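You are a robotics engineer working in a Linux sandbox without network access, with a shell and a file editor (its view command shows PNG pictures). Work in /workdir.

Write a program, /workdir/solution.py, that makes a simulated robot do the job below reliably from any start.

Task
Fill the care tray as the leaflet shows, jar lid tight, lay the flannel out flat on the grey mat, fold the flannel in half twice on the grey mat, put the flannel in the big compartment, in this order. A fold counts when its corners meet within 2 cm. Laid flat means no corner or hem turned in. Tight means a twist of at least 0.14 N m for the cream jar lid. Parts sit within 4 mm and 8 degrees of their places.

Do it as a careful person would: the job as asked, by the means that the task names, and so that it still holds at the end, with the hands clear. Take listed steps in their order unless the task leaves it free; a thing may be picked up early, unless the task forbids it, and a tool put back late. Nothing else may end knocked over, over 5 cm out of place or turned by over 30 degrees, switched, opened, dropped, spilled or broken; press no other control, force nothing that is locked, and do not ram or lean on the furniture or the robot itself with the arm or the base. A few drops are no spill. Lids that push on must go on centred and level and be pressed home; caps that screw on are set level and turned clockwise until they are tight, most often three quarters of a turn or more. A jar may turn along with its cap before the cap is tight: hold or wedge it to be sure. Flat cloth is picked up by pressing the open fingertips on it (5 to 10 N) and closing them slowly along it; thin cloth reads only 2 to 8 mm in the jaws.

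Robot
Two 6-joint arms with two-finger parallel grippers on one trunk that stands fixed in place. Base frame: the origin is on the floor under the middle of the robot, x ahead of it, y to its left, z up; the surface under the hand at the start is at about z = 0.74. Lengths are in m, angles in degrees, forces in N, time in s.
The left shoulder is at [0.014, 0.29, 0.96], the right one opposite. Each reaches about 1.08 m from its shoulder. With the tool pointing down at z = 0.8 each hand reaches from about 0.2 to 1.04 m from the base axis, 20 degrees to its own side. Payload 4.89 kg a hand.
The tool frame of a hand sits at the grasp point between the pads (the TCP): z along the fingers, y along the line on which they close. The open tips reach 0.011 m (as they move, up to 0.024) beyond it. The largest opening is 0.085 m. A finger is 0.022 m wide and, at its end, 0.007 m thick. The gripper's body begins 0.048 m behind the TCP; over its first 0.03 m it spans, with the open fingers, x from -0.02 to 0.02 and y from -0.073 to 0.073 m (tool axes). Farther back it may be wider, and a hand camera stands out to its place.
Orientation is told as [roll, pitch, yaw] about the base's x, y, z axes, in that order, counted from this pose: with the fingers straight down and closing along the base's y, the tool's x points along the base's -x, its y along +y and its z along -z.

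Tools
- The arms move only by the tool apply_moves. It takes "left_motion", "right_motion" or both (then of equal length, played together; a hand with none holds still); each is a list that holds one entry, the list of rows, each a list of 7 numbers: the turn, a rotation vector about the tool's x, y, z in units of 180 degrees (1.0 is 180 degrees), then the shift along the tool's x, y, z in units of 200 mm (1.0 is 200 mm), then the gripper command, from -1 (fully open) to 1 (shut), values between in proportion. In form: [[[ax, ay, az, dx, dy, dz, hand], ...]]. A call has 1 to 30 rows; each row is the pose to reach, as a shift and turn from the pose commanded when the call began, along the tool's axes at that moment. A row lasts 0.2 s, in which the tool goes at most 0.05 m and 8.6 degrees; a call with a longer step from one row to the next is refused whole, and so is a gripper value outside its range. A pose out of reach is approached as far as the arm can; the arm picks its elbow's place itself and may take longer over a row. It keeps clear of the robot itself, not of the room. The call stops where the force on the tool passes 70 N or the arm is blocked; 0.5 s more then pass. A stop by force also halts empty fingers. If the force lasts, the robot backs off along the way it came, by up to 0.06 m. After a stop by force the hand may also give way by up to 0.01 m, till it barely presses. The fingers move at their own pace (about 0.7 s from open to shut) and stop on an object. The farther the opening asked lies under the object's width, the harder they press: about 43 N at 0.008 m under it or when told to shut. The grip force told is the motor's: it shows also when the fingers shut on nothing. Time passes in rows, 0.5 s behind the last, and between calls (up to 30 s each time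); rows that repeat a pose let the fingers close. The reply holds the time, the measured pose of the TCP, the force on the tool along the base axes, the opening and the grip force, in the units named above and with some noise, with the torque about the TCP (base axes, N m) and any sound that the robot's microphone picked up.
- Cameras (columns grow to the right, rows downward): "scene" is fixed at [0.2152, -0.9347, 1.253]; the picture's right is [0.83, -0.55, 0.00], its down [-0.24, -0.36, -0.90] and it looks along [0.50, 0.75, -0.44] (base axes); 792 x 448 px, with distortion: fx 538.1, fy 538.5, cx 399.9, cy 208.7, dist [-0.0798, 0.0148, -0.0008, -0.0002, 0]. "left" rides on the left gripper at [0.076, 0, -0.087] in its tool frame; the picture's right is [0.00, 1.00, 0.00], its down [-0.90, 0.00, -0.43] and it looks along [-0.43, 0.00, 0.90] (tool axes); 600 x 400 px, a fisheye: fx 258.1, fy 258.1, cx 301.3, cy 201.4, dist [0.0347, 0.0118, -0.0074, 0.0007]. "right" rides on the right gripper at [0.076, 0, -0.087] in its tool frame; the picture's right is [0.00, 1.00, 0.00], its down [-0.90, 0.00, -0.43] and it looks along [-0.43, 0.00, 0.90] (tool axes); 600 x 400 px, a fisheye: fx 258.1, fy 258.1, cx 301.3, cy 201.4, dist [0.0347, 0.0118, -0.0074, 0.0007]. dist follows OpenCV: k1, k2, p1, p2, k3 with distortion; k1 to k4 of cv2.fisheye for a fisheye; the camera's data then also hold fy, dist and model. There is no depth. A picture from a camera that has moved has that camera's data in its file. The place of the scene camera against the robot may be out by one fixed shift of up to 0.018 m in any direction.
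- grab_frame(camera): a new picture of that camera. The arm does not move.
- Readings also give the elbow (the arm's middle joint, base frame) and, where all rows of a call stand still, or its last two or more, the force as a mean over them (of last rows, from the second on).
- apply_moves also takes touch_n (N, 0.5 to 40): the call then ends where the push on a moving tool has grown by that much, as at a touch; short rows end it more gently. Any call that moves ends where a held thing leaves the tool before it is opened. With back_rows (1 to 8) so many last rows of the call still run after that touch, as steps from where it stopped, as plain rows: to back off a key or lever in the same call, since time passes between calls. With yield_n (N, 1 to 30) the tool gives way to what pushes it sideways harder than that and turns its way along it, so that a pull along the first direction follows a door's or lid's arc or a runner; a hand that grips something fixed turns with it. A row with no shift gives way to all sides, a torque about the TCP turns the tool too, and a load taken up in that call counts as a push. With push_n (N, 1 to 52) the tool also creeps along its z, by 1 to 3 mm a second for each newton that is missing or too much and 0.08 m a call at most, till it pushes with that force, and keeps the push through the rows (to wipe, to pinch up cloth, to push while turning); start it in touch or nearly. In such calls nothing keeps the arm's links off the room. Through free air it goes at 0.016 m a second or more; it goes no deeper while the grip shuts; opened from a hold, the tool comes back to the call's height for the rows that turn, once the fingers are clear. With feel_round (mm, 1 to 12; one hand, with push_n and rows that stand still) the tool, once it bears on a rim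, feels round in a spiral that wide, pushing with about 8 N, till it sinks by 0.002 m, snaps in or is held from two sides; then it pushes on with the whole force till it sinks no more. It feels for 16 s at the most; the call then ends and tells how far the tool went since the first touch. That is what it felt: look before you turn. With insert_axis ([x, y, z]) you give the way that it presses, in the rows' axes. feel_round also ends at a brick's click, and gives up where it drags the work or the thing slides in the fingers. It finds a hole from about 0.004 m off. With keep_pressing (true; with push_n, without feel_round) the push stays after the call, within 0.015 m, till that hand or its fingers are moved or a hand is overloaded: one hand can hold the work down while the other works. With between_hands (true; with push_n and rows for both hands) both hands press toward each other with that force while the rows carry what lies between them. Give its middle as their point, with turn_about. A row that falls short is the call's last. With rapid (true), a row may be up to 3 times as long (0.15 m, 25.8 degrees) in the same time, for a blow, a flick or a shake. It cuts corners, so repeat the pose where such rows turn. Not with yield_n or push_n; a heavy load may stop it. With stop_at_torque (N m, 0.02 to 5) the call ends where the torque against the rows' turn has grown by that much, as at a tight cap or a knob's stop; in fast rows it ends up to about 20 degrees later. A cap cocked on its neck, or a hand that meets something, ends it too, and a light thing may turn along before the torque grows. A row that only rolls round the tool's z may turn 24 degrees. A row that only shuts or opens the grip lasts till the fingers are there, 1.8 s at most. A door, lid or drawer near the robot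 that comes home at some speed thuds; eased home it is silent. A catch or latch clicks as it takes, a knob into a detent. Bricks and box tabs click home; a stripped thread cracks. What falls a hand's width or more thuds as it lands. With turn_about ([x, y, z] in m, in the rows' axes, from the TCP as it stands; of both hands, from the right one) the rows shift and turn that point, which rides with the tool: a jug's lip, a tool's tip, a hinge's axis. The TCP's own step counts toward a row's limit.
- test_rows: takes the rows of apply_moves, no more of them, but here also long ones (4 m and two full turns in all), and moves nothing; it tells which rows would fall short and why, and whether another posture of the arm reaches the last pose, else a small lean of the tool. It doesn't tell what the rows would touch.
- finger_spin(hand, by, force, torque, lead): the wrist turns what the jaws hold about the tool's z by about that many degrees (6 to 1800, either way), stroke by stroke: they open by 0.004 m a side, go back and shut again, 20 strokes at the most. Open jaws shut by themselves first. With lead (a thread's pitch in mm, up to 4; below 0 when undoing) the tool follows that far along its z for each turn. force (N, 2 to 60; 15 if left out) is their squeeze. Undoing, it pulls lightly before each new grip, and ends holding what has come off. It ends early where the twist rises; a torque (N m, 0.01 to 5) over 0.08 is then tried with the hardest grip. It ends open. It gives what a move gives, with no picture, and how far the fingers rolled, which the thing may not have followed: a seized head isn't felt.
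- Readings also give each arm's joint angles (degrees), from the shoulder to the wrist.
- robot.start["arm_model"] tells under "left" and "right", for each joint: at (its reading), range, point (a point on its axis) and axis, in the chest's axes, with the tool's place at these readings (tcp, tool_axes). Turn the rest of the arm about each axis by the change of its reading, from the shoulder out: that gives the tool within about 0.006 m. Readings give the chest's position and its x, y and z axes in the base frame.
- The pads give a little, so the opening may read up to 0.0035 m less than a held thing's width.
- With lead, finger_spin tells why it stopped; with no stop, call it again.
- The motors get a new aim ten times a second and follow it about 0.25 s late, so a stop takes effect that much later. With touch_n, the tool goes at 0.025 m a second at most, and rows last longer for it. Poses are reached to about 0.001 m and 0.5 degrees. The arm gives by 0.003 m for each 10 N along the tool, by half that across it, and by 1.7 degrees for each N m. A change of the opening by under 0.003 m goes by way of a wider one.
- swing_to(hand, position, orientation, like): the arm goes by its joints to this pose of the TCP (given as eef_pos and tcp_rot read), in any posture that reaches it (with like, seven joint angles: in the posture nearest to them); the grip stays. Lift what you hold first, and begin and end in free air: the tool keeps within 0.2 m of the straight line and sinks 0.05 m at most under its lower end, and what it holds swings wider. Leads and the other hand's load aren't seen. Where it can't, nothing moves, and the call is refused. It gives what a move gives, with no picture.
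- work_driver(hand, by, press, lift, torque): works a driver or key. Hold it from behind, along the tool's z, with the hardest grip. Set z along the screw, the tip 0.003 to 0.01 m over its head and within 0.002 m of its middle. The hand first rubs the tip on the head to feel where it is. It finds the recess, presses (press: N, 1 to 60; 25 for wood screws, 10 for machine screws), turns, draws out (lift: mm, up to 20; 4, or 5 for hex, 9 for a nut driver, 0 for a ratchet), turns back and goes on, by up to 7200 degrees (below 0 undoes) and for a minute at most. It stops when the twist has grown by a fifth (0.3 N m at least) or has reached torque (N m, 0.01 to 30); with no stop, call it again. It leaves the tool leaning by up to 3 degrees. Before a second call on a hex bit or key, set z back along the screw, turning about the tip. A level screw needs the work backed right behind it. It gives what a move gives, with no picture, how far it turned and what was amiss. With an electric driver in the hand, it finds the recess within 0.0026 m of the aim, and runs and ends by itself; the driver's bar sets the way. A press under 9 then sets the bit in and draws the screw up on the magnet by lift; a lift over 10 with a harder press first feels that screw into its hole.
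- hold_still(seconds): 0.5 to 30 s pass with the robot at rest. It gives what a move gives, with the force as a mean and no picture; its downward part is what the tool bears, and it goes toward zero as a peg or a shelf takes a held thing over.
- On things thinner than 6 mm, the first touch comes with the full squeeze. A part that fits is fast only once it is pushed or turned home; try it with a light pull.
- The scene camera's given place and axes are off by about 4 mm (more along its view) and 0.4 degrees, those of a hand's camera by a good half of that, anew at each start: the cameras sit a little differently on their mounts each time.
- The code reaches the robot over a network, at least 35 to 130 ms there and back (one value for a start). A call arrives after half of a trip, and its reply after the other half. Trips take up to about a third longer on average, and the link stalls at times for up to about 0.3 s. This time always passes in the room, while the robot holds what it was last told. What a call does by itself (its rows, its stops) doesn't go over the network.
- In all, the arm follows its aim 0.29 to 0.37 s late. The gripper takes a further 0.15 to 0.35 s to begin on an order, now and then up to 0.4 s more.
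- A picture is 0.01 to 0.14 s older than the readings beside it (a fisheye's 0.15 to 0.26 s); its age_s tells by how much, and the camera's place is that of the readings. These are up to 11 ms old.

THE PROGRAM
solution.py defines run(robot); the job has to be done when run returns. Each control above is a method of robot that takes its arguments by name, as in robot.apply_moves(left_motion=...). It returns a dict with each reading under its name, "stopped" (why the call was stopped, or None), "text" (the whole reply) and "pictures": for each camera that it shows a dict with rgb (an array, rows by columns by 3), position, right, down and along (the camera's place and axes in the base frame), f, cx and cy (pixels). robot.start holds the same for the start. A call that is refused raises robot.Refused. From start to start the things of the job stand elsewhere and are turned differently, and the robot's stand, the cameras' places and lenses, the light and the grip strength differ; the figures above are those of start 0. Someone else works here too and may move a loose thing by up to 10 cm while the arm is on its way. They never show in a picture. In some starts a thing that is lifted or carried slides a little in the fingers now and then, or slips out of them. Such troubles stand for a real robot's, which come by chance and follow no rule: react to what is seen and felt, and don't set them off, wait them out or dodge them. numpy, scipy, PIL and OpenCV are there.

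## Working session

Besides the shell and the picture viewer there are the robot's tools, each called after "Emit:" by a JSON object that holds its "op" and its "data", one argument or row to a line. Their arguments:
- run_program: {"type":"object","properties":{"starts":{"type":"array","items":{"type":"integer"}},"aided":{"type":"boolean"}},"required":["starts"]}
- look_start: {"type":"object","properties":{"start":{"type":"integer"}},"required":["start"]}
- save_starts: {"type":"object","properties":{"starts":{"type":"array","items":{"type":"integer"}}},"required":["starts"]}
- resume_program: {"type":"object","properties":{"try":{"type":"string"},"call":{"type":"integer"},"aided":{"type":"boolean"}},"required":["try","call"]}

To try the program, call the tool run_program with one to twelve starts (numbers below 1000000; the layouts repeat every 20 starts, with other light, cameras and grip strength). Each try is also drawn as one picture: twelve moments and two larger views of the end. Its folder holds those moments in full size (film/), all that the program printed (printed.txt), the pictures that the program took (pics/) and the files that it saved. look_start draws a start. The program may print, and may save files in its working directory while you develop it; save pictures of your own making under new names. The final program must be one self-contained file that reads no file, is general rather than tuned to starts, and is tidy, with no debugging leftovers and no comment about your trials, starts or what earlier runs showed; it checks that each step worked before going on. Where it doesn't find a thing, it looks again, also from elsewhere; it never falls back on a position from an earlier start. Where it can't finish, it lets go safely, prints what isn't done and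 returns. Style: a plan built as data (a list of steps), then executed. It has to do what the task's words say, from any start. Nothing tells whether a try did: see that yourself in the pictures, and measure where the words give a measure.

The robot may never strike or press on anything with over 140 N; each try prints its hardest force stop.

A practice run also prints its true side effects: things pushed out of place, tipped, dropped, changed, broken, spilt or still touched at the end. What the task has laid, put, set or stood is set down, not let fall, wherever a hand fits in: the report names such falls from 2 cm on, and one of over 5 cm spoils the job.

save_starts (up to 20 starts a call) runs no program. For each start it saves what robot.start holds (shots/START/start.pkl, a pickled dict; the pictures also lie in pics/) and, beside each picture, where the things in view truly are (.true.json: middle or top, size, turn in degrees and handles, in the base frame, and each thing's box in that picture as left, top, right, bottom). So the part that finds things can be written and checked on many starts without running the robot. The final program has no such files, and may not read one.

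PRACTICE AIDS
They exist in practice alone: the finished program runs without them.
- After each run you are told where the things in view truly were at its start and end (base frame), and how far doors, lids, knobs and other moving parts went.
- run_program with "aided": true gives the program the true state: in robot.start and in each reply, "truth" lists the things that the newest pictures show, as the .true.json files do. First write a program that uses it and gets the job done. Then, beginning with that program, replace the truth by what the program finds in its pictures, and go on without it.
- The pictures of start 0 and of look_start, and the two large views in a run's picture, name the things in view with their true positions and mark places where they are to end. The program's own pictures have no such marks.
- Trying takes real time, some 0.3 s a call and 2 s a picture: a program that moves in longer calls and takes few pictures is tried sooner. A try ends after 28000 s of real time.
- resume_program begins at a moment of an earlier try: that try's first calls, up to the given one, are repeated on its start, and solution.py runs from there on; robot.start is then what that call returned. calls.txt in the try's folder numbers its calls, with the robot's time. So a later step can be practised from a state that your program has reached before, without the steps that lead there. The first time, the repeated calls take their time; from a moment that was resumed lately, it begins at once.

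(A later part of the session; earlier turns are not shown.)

View /workdir/view/e.png

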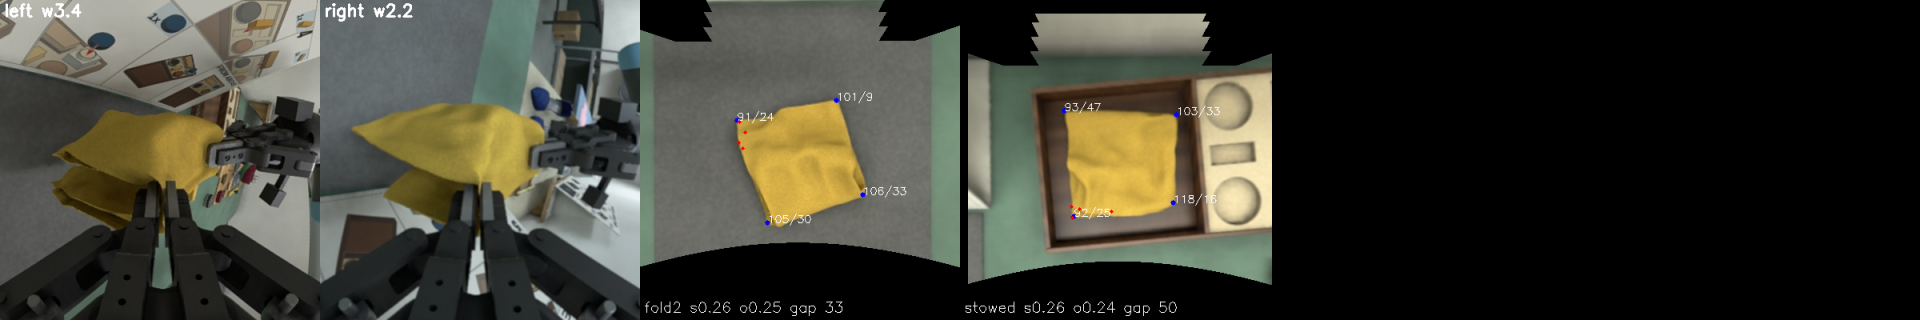

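```bash
cd /workdir && wc -l src/*.py dev/*.py && cat src/a_base.py
```

```text
  222 src/a_base.py
  200 src/b_view.py
   84 src/c_job.py
  494 src/e_cloth.py
   46 dev/base.py
   24 dev/cam.py
   71 dev/devlib.py
    1 dev/exp.py
    6 dev/m1.py
    6 dev/m2.py
   11 dev/mont.py
   10 dev/pick.py
    8 dev/sheet.py
   15 dev/story.py
   21 dev/t1.py
   28 dev/t2.py
   92 dev/t3.py
    6 dev/t4.py
   51 dev/t5.py
   14 dev/t6.py
   21 dev/t7.py
   11 dev/t8.py
    7 dev/truth.py
 1449 total
"""Fill the shoe care tray as its leaflet shows, then flatten, fold and stow the flannel."""
from collections import namedtuple
from dataclasses import dataclass, field

import cv2
import numpy as np
from scipy.optimize import least_squares
from scipy.spatial.transform import Rotation

TABLE = 0.74
HANDS = ("left", "right")
SIDE = {"left": 1.0, "right": -1.0}
UP = np.array([0.0, 0.0, 1.0])


class Trouble(Exception):
    """Something did not go as intended."""


class Blocked(Trouble):
    """A hand did not get to where it was sent."""


# ---------------------------------------------------------------- geometry

def unit(v):
    return np.asarray(v, float) / max(np.linalg.norm(v), 1e-9)


def across(v):
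    """The plane vector v, turned left by a right angle."""
    return np.array([-v[1], v[0]])


def heading(degrees):
    return np.array([np.cos(np.radians(degrees)), np.sin(np.radians(degrees))])


def bearing(v):
    return float(np.degrees(np.arctan2(v[1], v[0])))


def wrap(degrees, period=360.0):
    return (degrees + period / 2) % period - period / 2


def at(xy, z):
    return np.array([xy[0], xy[1], z], float)


def turned(rotvec):
    return Rotation.from_rotvec(rotvec).as_matrix()


def yawed(degrees):
    return turned(UP * np.radians(degrees))


def angle_between(a, b):
    return float(np.degrees(Rotation.from_matrix(a.T @ b).magnitude()))


class Pose(namedtuple("Pose", "p R")):
    """A place and three axes."""

    def __matmul__(self, other):
        return Pose(self.p + self.R @ other.p, self.R @ other.R)

    def inverse(self):
        return Pose(-self.R.T @ self.p, self.R.T)

    def carry(self, points):
        return np.asarray(points, float) @ self.R.T + self.p

    def shifted(self, by):
        return Pose(self.p + by, self.R)

    def nudged(self, six):
        """Shifted by six[:3] and turned by six[3:], both in its own axes."""
        return self @ Pose(np.asarray(six[:3], float), turned(six[3:]))

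    def toward(self, other, share):
        """Part of the way to the other pose; the yaw never passes 180 degrees, where the wrist ends."""
        spin = other.yaw - self.yaw
        tilt = Rotation.from_matrix(self.R.T @ yawed(-spin) @ other.R).as_rotvec()
        return Pose(self.p + share * (other.p - self.p), yawed(share * spin) @ self.R @ turned(share * tilt))

    def turn_to(self, other):
        """How many degrees of turning that way takes."""
        return 4 * max(angle_between(self.toward(other, k / 4).R, self.toward(other, (k + 1) / 4).R) for k in range(4))

    @property
    def xy(self):
        return self.p[:2]

    @property
    def yaw(self):
        """The turn about the vertical, read off the y axis so that it also suits a tool."""
        return wrap(bearing(self.R[:2, 1]) - 90)


# ---------------------------------------------------------------- the arms

DOWN = np.diag([-1.0, 1.0, -1.0])
OPEN, SHUT = 0.085, 0.0
TIP = 0.023                 # from the grasp point to the tips of nearly shut fingers
ARM_LENGTH, WRIST_LINK, WRIST_OFFSET, WRIST_HEIGHT = 0.810, 0.1, 0.134, 0.242


def upright(xy, z, yaw=0.0):
    """The tool pose with the fingers straight down."""
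    return Pose(at(xy, z), yawed(yaw) @ DOWN)


class Arms:
    """Moves the hands through poses given in the base frame and keeps the newest readings."""

    def __init__(self, robot):
        self.robot = robot
        self.readings = dict(robot.start)
        self.opening = {hand: OPEN for hand in HANDS}
        chest = np.array(robot.start["chest position"])
        self.shoulder = {hand: chest + robot.start["arm_model"][hand]["point"][0] for hand in HANDS}

    def call(self, control, **arguments):
        try:
            reply = getattr(self.robot, control)(**arguments)
        except self.robot.Refused as refusal:
            raise Blocked(f"{control} was refused: {refusal}") from refusal
        self.readings.update(reply)
        return reply

    def pose(self, hand):
        turn = Rotation.from_euler("xyz", self.readings[hand + "_tcp_rot"], degrees=True)
        return Pose(np.array(self.readings[hand + "_eef_pos"], float), turn.as_matrix() @ DOWN)

    def width(self, hand):
        return self.readings[hand + "_width"]

    def force(self, hand):
        return np.array(self.readings[hand + "_force"], float)

    def reaches(self, hand, pose):
        """Whether the arm is long enough for a pose with the fingers more or less down."""
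        wrist = pose.p - WRIST_HEIGHT * pose.R[:, 2] - self.shoulder[hand]
        out = np.sqrt(max(wrist[:2] @ wrist[:2] - WRIST_OFFSET ** 2, 0.0))
        lean = pose.R[:2, 2] @ unit(wrist[:2])
        return np.hypot(out - WRIST_LINK * np.sqrt(1 - lean ** 2), wrist[2] - WRIST_LINK * lean) <= ARM_LENGTH

    def leaning(self, hand, pose):
        """The pose, with the fingers leant outward as far as it takes to reach it."""
        axis = at(-across(unit(pose.xy - self.shoulder[hand][:2])), 0)
        for degrees in range(0, 46):
            leant = Pose(pose.p, turned(axis * np.radians(degrees)) @ pose.R)
            if self.reaches(hand, leant):
                break
        return leant

    def rows(self, hand, origin, poses):
        """(pose, opening) pairs as the rows of a call that begins at origin."""
        rows = []
        for pose, opening in poses:
            step = origin.inverse() @ pose
            turn = Rotation.from_matrix(step.R).as_rotvec() / np.pi
            rows.append([*map(float, turn), *map(float, step.p / 0.2), float(1 - 2 * opening / OPEN)])
        return {hand + "_motion": [rows]}

    def track(self, paths, step):
        """Paths of equal length, cut into rows. An entry is a pose or a new opening."""
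        now = {hand: (self.pose(hand), self.opening[hand]) for hand in paths}
        track = {hand: [] for hand in paths}
        for entries in zip(*paths.values()):
            goal = {hand: (entry, now[hand][1]) if isinstance(entry, Pose) else (now[hand][0], entry)
                    for hand, entry in zip(paths, entries)}
            count = 1 + int(max(max(np.linalg.norm(goal[hand][0].p - now[hand][0].p) / step,
                                    now[hand][0].turn_to(goal[hand][0]) / 8.0) for hand in paths))
            for hand in paths:
                track[hand] += [(now[hand][0].toward(goal[hand][0], (k + 1) / count), goal[hand][1])
                                for k in range(count)]
            now = goal
        return track

    def move(self, step=0.045, **paths):
        """Free motion of one hand or both; raises Blocked unless they arrive."""
        track = self.track(paths, step)
        for first in range(0, len(next(iter(track.values()))), 30):
            part = {hand: poses[first:first + 30] for hand, poses in track.items()}
            reply = self.play(part)
            for hand, poses in part.items():
                now, goal = self.pose(hand), poses[-1][0]
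                if reply["stopped"] or np.linalg.norm(now.p - goal.p) > 0.012 or angle_between(now.R, goal.R) > 4:
                    raise Blocked(reply["stopped"] or f"the {hand} hand fell short")

    def play(self, track, **options):
        for hand, poses in track.items():
            options.update(self.rows(hand, self.pose(hand), poses))
            self.opening[hand] = poses[-1][1]
        return self.call("apply_moves", **options)

    def go(self, hand, *path, step=0.045):
        self.move(step, **{hand: path})

    def settle(self, hand, pose):
        """Goes to a pose and takes out what error is left."""
        for _ in range(3):
            self.go(hand, pose)
            now = self.pose(hand)
            if np.linalg.norm(now.p - pose.p) < 0.0005 and angle_between(now.R, pose.R) < 0.4:
                break

    def feel(self, hand, *path, step=0.004, **options):
        """One call that may end at a touch; tells why it stopped, if it did."""
        track = self.track({hand: path}, step)
        return self.play({hand: track[hand][:30]}, **options)["stopped"]

    def passable(self, hand, *path):
        """Whether the arm can follow the path without meeting a limit or the robot itself."""
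        poses = self.track({hand: path}, 0.15)[hand]
        poses = poses[::-1][::1 + len(poses) // 30][::-1]
        return "short" not in self.call("test_rows", **self.rows(hand, self.pose(hand), poses))["text"]
```

```bash
cd /workdir && cat src/b_view.py src/c_job.py
```

```text
# ---------------------------------------------------------------- pictures

TABLE_COLOUR = np.array([112.0, 138.0, 116.0], np.float32)


def balanced(rgb):
    """A picture's colours as they would be in plain light, judged by the green table top."""
    rgb = rgb.astype(np.float32)
    r, g, b = np.moveaxis(rgb, -1, 0)
    green = (g > 1.1 * r) & (g > 1.04 * b) & (g > 60)
    return rgb * (TABLE_COLOUR / np.median(rgb[green], axis=0)) if green.sum() > 500 else rgb


class View:
    """A picture of a hand's fisheye camera, with the place from which it was taken."""

    def __init__(self, picture, tool, opening, mount_error=np.zeros(6)):
        self.rgb = balanced(picture["rgb"])
        self.lens = picture["f"], picture["fy"], picture["cx"], picture["cy"], np.array(picture["dist"])
        axes = Rotation.from_matrix(np.column_stack([picture[k] for k in ("right", "down", "along")]))
        self.told = Pose(np.array(picture["position"], float), axes.as_matrix())
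        self.camera = self.told.nudged(mount_error)
        self.tool, self.opening = tool, opening

    def project(self, points, camera=None):
        fx, fy, cx, cy, k = self.lens
        x, y, z = np.moveaxis((camera or self.camera).inverse().carry(points), -1, 0)
        radius = np.hypot(x, y) + 1e-12
        angle = np.arctan2(radius, z)
        scale = angle * np.polyval([*k[::-1], 1.0], angle ** 2) / radius
        return np.stack([cx + fx * x * scale, cy + fy * y * scale], -1)

    def shows(self, points):
        """Which points lie inside the picture and are not hidden by the gripper."""
        u, v = np.moveaxis(self.project(points), -1, 0)
        height, width = self.rgb.shape[:2]
        seen = (u > 2) & (u < width - 3) & (v > 2) & (v < height - 3)
        seen &= np.hypot(u - width / 2, v - height / 2) < 0.49 * width
        eye = self.tool.inverse().carry(self.camera.p)
        ray = self.tool.inverse().carry(points) - eye
        for x in (0.014, 0.007, 0.0, -0.007, -0.014):
            share = (x - eye[0]) / np.minimum(ray[..., 0], -1e-6)
            y, z = np.abs(eye[1] + share * ray[..., 1]), eye[2] + share * ray[..., 2]
            tips = 0.028 - 0.012 * (self.opening / OPEN) ** 2
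            finger = (y > self.opening / 2 - 0.003) & (y < self.opening / 2 + 0.014 + 1.2 * (tips - z)) & (z < tips)
            seen &= ~((share < 1) & (finger | (z < -0.028)))
        return seen

    def sample(self, pixels):
        pixels = pixels.astype(np.float32)
        return cv2.remap(self.rgb, pixels[..., 0], pixels[..., 1], cv2.INTER_LINEAR, borderMode=cv2.BORDER_REPLICATE)


class Chart:
    """A level plane as one or more views show it; rows run along x and columns along y."""

    def __init__(self, views, low, high, z, cell):
        self.low, self.cell = np.array(low, float), cell
        x, y = (np.arange(a, b, cell) for a, b in zip(low, high))
        points = np.stack(np.broadcast_arrays(x[:, None], y[None, :], z), -1)
        self.xy = points[..., :2]
        self.rgb = np.zeros(points.shape, np.float32)
        nearest = np.full(points.shape[:2], np.inf)
        for view in views:
            distance = np.where(view.shows(points), np.linalg.norm(self.xy - view.camera.xy, axis=-1), np.inf)
            better = distance < nearest
            self.rgb[better] = view.sample(view.project(points))[better]
            nearest = np.minimum(nearest, distance)
        self.seen = np.isfinite(nearest)

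    def place(self, contour):
        """OpenCV's (column, row) points as (x, y)."""
        return self.low + np.asarray(contour, float).reshape(-1, 2)[:, ::-1] * self.cell


def shades(rgb):
    """Brightness against the table's, and the logarithms of red and of blue against green."""
    r, g, b = np.moveaxis(rgb + 6.0, -1, 0)
    return (r + g + b) / (TABLE_COLOUR.sum() + 18), np.log(r / g), np.log(b / g)


def is_table(rgb):
    light, red, blue = shades(rgb)
    return (red < -0.13) & (blue < -0.07) & (light > 0.4)


def stencil(boxes, yaw, cell):
    """A turned correlation kernel; a box is (x, y, half x, half y, weight), and later ones cover earlier ones."""
    radius = int(max(np.hypot(abs(x) + a, abs(y) + b) for x, y, a, b, _ in boxes) / cell) + 1
    grid = np.moveaxis(np.mgrid[-radius:radius + 1, -radius:radius + 1], 0, -1) * cell @ yawed(yaw)[:2, :2]
    kernel = np.zeros(grid.shape[:2], np.float32)
    for x, y, a, b, weight in boxes:
        kernel[(np.abs(grid - (x, y)) <= (a, b)).all(-1)] = weight
    return kernel / kernel.clip(0).sum()


def best_match(chart, layers, yaws):
    """Where and how turned the (mask, boxes) layers fit best: score, place, yaw."""
    best = (-np.inf, None, None)
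    for yaw in yaws:
        score = sum(cv2.filter2D((mask * chart.seen).astype(np.float32), -1, stencil(boxes, yaw, chart.cell),
                                 borderType=cv2.BORDER_CONSTANT) for mask, boxes in layers)
        peak = np.unravel_index(score.argmax(), score.shape)
        if score[peak] > best[0]:
            best = (float(score[peak]), chart.xy[peak], yaw)
    return best


# ---------------------------------------------------------------- fitting outlines to edges

Outline = namedtuple("Outline", "points normals")


def circle(centre, radius, z, count=40):
    normals = np.array([at(heading(360 * k / count), 0) for k in range(count)])
    return Outline(at(centre, z) + radius * normals, normals)


def rectangle(centre, size, z, spacing=0.004, corner=0.003):
    points, normals = [], []
    for normal in np.array([[1.0, 0], [0, 1], [-1, 0], [0, -1]]):
        depth, half = np.abs(normal) @ size / 2, np.abs(across(normal)) @ size / 2 - corner
        for along in np.linspace(-half, half, int(2 * half / spacing) + 2):
            points.append(at(centre + depth * normal + along * across(normal), z))
            normals.append(at(normal, 0))
    return Outline(np.array(points), np.array(normals))


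def joined(*outlines):
    return Outline(*(np.concatenate(arrays) for arrays in zip(*outlines)))


def find_edges(view, pose, outline, span, contrast):
    """Searches across each point of the outline: which points have an edge, its pixel and its direction."""
    points, normals = pose.carry(outline.points), outline.normals @ pose.R.T
    middle = view.project(points)
    outward = (view.project(points + 0.001 * normals) - middle) / 0.001
    along = view.project(points + 0.001 * np.cross(pose.R[:, 2], normals)) - middle
    direction = along[:, ::-1] * (1, -1) / np.linalg.norm(along, axis=1, keepdims=True)
    scale = (outward * direction).sum(1, keepdims=True)
    direction, scale = direction * np.sign(scale), np.abs(scale)
    reach = max(span * np.median(scale), 2.0)
    steps = np.arange(-reach - 2, reach + 2.01, 0.5)
    profile = view.sample(middle[:, None] + steps[None, :, None] * direction[:, None])
    profile = cv2.GaussianBlur(profile, (5, 1), 1.2)
    strength = contrast(profile[:, 4:], profile[:, :-4])
    peak = (strength * (1 - 0.3 * (steps[2:-2] / reach) ** 2))[:, 1:-1].argmax(1) + 1
    a, b, c = (strength[np.arange(len(peak)), peak + k] for k in (-1, 0, 1))
    offset = steps[2:-2][peak] + 0.25 * np.clip((a - c) / np.minimum(a - 2 * b + c, -1e-6), -2, 2)
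    shown = view.shows(points + span * normals) & view.shows(points - span * normals)
    found = shown & (b > 4) & (b >= a) & (b >= c)
    return shown, found, middle + offset[:, None] * direction, direction


def any_change(outside, inside):
    return np.linalg.norm(outside - inside, axis=-1)


def brighter_outside(outside, inside):
    return (outside - inside).mean(-1)


def greener_outside(outside, inside):
    return (outside - inside) @ np.array([-1.0, 1.5, -0.5], np.float32)


Fit = namedtuple("Fit", "pose support mount_error")


def fit_outline(views, pose, outline, contrast, slack, spans, calibrate=False):
    """Moves the outline onto the edges in the views.

    slack holds how far each of the six shifts and turns is expected to go, 0 for not at all. With
    calibrate, the camera's error on its mount is solved for as well. support is the share of the
    outline's visible points that end on an edge.
    """
    slack = np.concatenate([slack, np.repeat([0.004, 0.008], 3) * calibrate])
    free = slack > 0
    state = np.zeros(12)

    def misfit(values, edges):
        state[free] = values * slack[free]
        points = pose.nudged(state[:6]).carry(outline.points)
        gaps = [((view.project(points[found], view.told.nudged(state[6:]) if calibrate else None)
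                  - pixels[found]) * directions[found]).sum(1)
                for view, (_, found, pixels, directions) in zip(views, edges)]
        return np.concatenate([*gaps, 0.3 * values])

    values = np.zeros(free.sum())
    for span in spans:
        edges = [find_edges(view, pose.nudged(state[:6]), outline, span, contrast) for view in views]
        values = least_squares(misfit, values, args=(edges,), loss="cauchy", f_scale=max(0.5, 200 * span)).x
        gaps = misfit(values, edges)[:-len(values)]
        if calibrate:
            for view in views:
                view.camera = view.told.nudged(state[6:])
    shown = sum(edge[0].sum() for edge in edges)
    return Fit(pose.nudged(state[:6]), (np.abs(gaps) < 1.2).sum() / max(shown, 20), state[6:])


# ---------------------------------------------------------------- the job's state

MAT_SIZE, MAT_TOP = np.array([0.33, 0.35]), TABLE + 0.002
TRAY_SIZE = np.array([0.192, 0.336])
CAMERA_OUT, CAMERA_BACK = 0.076, 0.087


@dataclass
class Job:
    """The arms, and what has been learnt about the bench so far."""
    arms: Arms
    mount_error: dict = field(default_factory=lambda: {hand: np.zeros(6) for hand in HANDS})
    mat: Pose = None
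    tray: Pose = None
    tray_home: Pose = None
    cloth: object = None

    def view(self, hand):
        picture = self.arms.call("grab_frame", camera=hand)["pictures"][hand]
        return View(picture, self.arms.pose(hand), self.arms.opening[hand], self.mount_error[hand])

    def viewpoint(self, hand, xy, height, yaw=0.0):
        """A tool pose whose camera is that high over the table and has the place in its clear field."""
        xy = xy + heading(yaw) * (CAMERA_OUT - 0.13 * height)
        return self.arms.leaning(hand, upright(xy, TABLE + height - CAMERA_BACK, yaw))

    def look(self, hand, xy, height, yaw=0.0):
        self.arms.go(hand, self.viewpoint(hand, xy, height, yaw), OPEN)
        return self.view(hand)

    def room_beside_tray(self, xy):
        local = self.tray.inverse().carry(at(xy, 0))[:2]
        return np.linalg.norm(np.maximum(np.abs(local) - TRAY_SIZE / 2, 0))

    def rest_pose(self, hand):
        y = 0.1 if self.mat is None else self.mat.p[1]
        return upright((0.48, y + SIDE[hand] * 0.48), 1.02)

    def park(self, *hands):
        """Lifts the hands and takes them to their own sides, out of each other's way."""
        paths = {}
        for hand in hands:
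            now = self.arms.pose(hand)
            lifted = self.arms.leaning(hand, upright(now.xy, max(now.p[2], 0.93), now.yaw))
            paths[hand] = [lifted, self.rest_pose(hand)]
        if any(np.linalg.norm(self.arms.pose(hand).p - path[-1].p) > 0.03 for hand, path in paths.items()):
            self.arms.move(**paths)


# ---------------------------------------------------------------- the mat

def spot_mat(views):
    chart = Chart(views, (0.3, -0.35), (1.1, 0.55), MAT_TOP, 0.005)
    light, red, blue = shades(chart.rgb)
    grey = (np.abs(red + 0.04) < 0.07) & (np.abs(blue + 0.05) < 0.08) & (light > 0.5) & (light < 1.15)
    a, b = MAT_SIZE / 2
    layers = [(grey, [(0, 0, a + 0.03, b + 0.03, -1.0), (0, 0, a, b, 1.0)]),
              (-1.0 * is_table(chart.rgb), [(0, 0, a, b, 1.0)])]
    score, xy, yaw = best_match(chart, layers, range(-15, 16, 3))
    return Pose(at(xy, MAT_TOP), yawed(yaw)) if score > 0.3 else None


def find_mat(job):
    """Finds the mat with the left camera, and with it that camera's error on its mount."""
    job.park("right")
    views = []
    for xy in ((0.68, 0.12), (0.75, 0.0), (0.6, 0.25)):
        views.append(job.look("left", np.array(xy), 0.42))
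        mat = spot_mat(views)
        if mat is not None:
            break
    else:
        raise Trouble("the grey mat is not to be seen")
    job.mat = mat
    job.park("right")
    for offset, height, yaw in (((0, 0.06), 0.32, 70), ((-0.06, 0.03), 0.27, 0), ((0, -0.03), 0.32, -70)):
        views.append(job.look("left", mat.xy + offset, height, yaw))
    fit = fit_outline(views, mat, rectangle(np.zeros(2), MAT_SIZE, 0, 0.008), greener_outside,
                      (0.02, 0.02, 0, 0, 0, 0.05), (0.015, 0.008, 0.004, 0.003), calibrate=True)
    if fit.support < 0.35:
        raise Trouble("the edges of the grey mat are unclear")
    job.mat, job.mount_error["left"] = fit.pose, fit.mount_error
```

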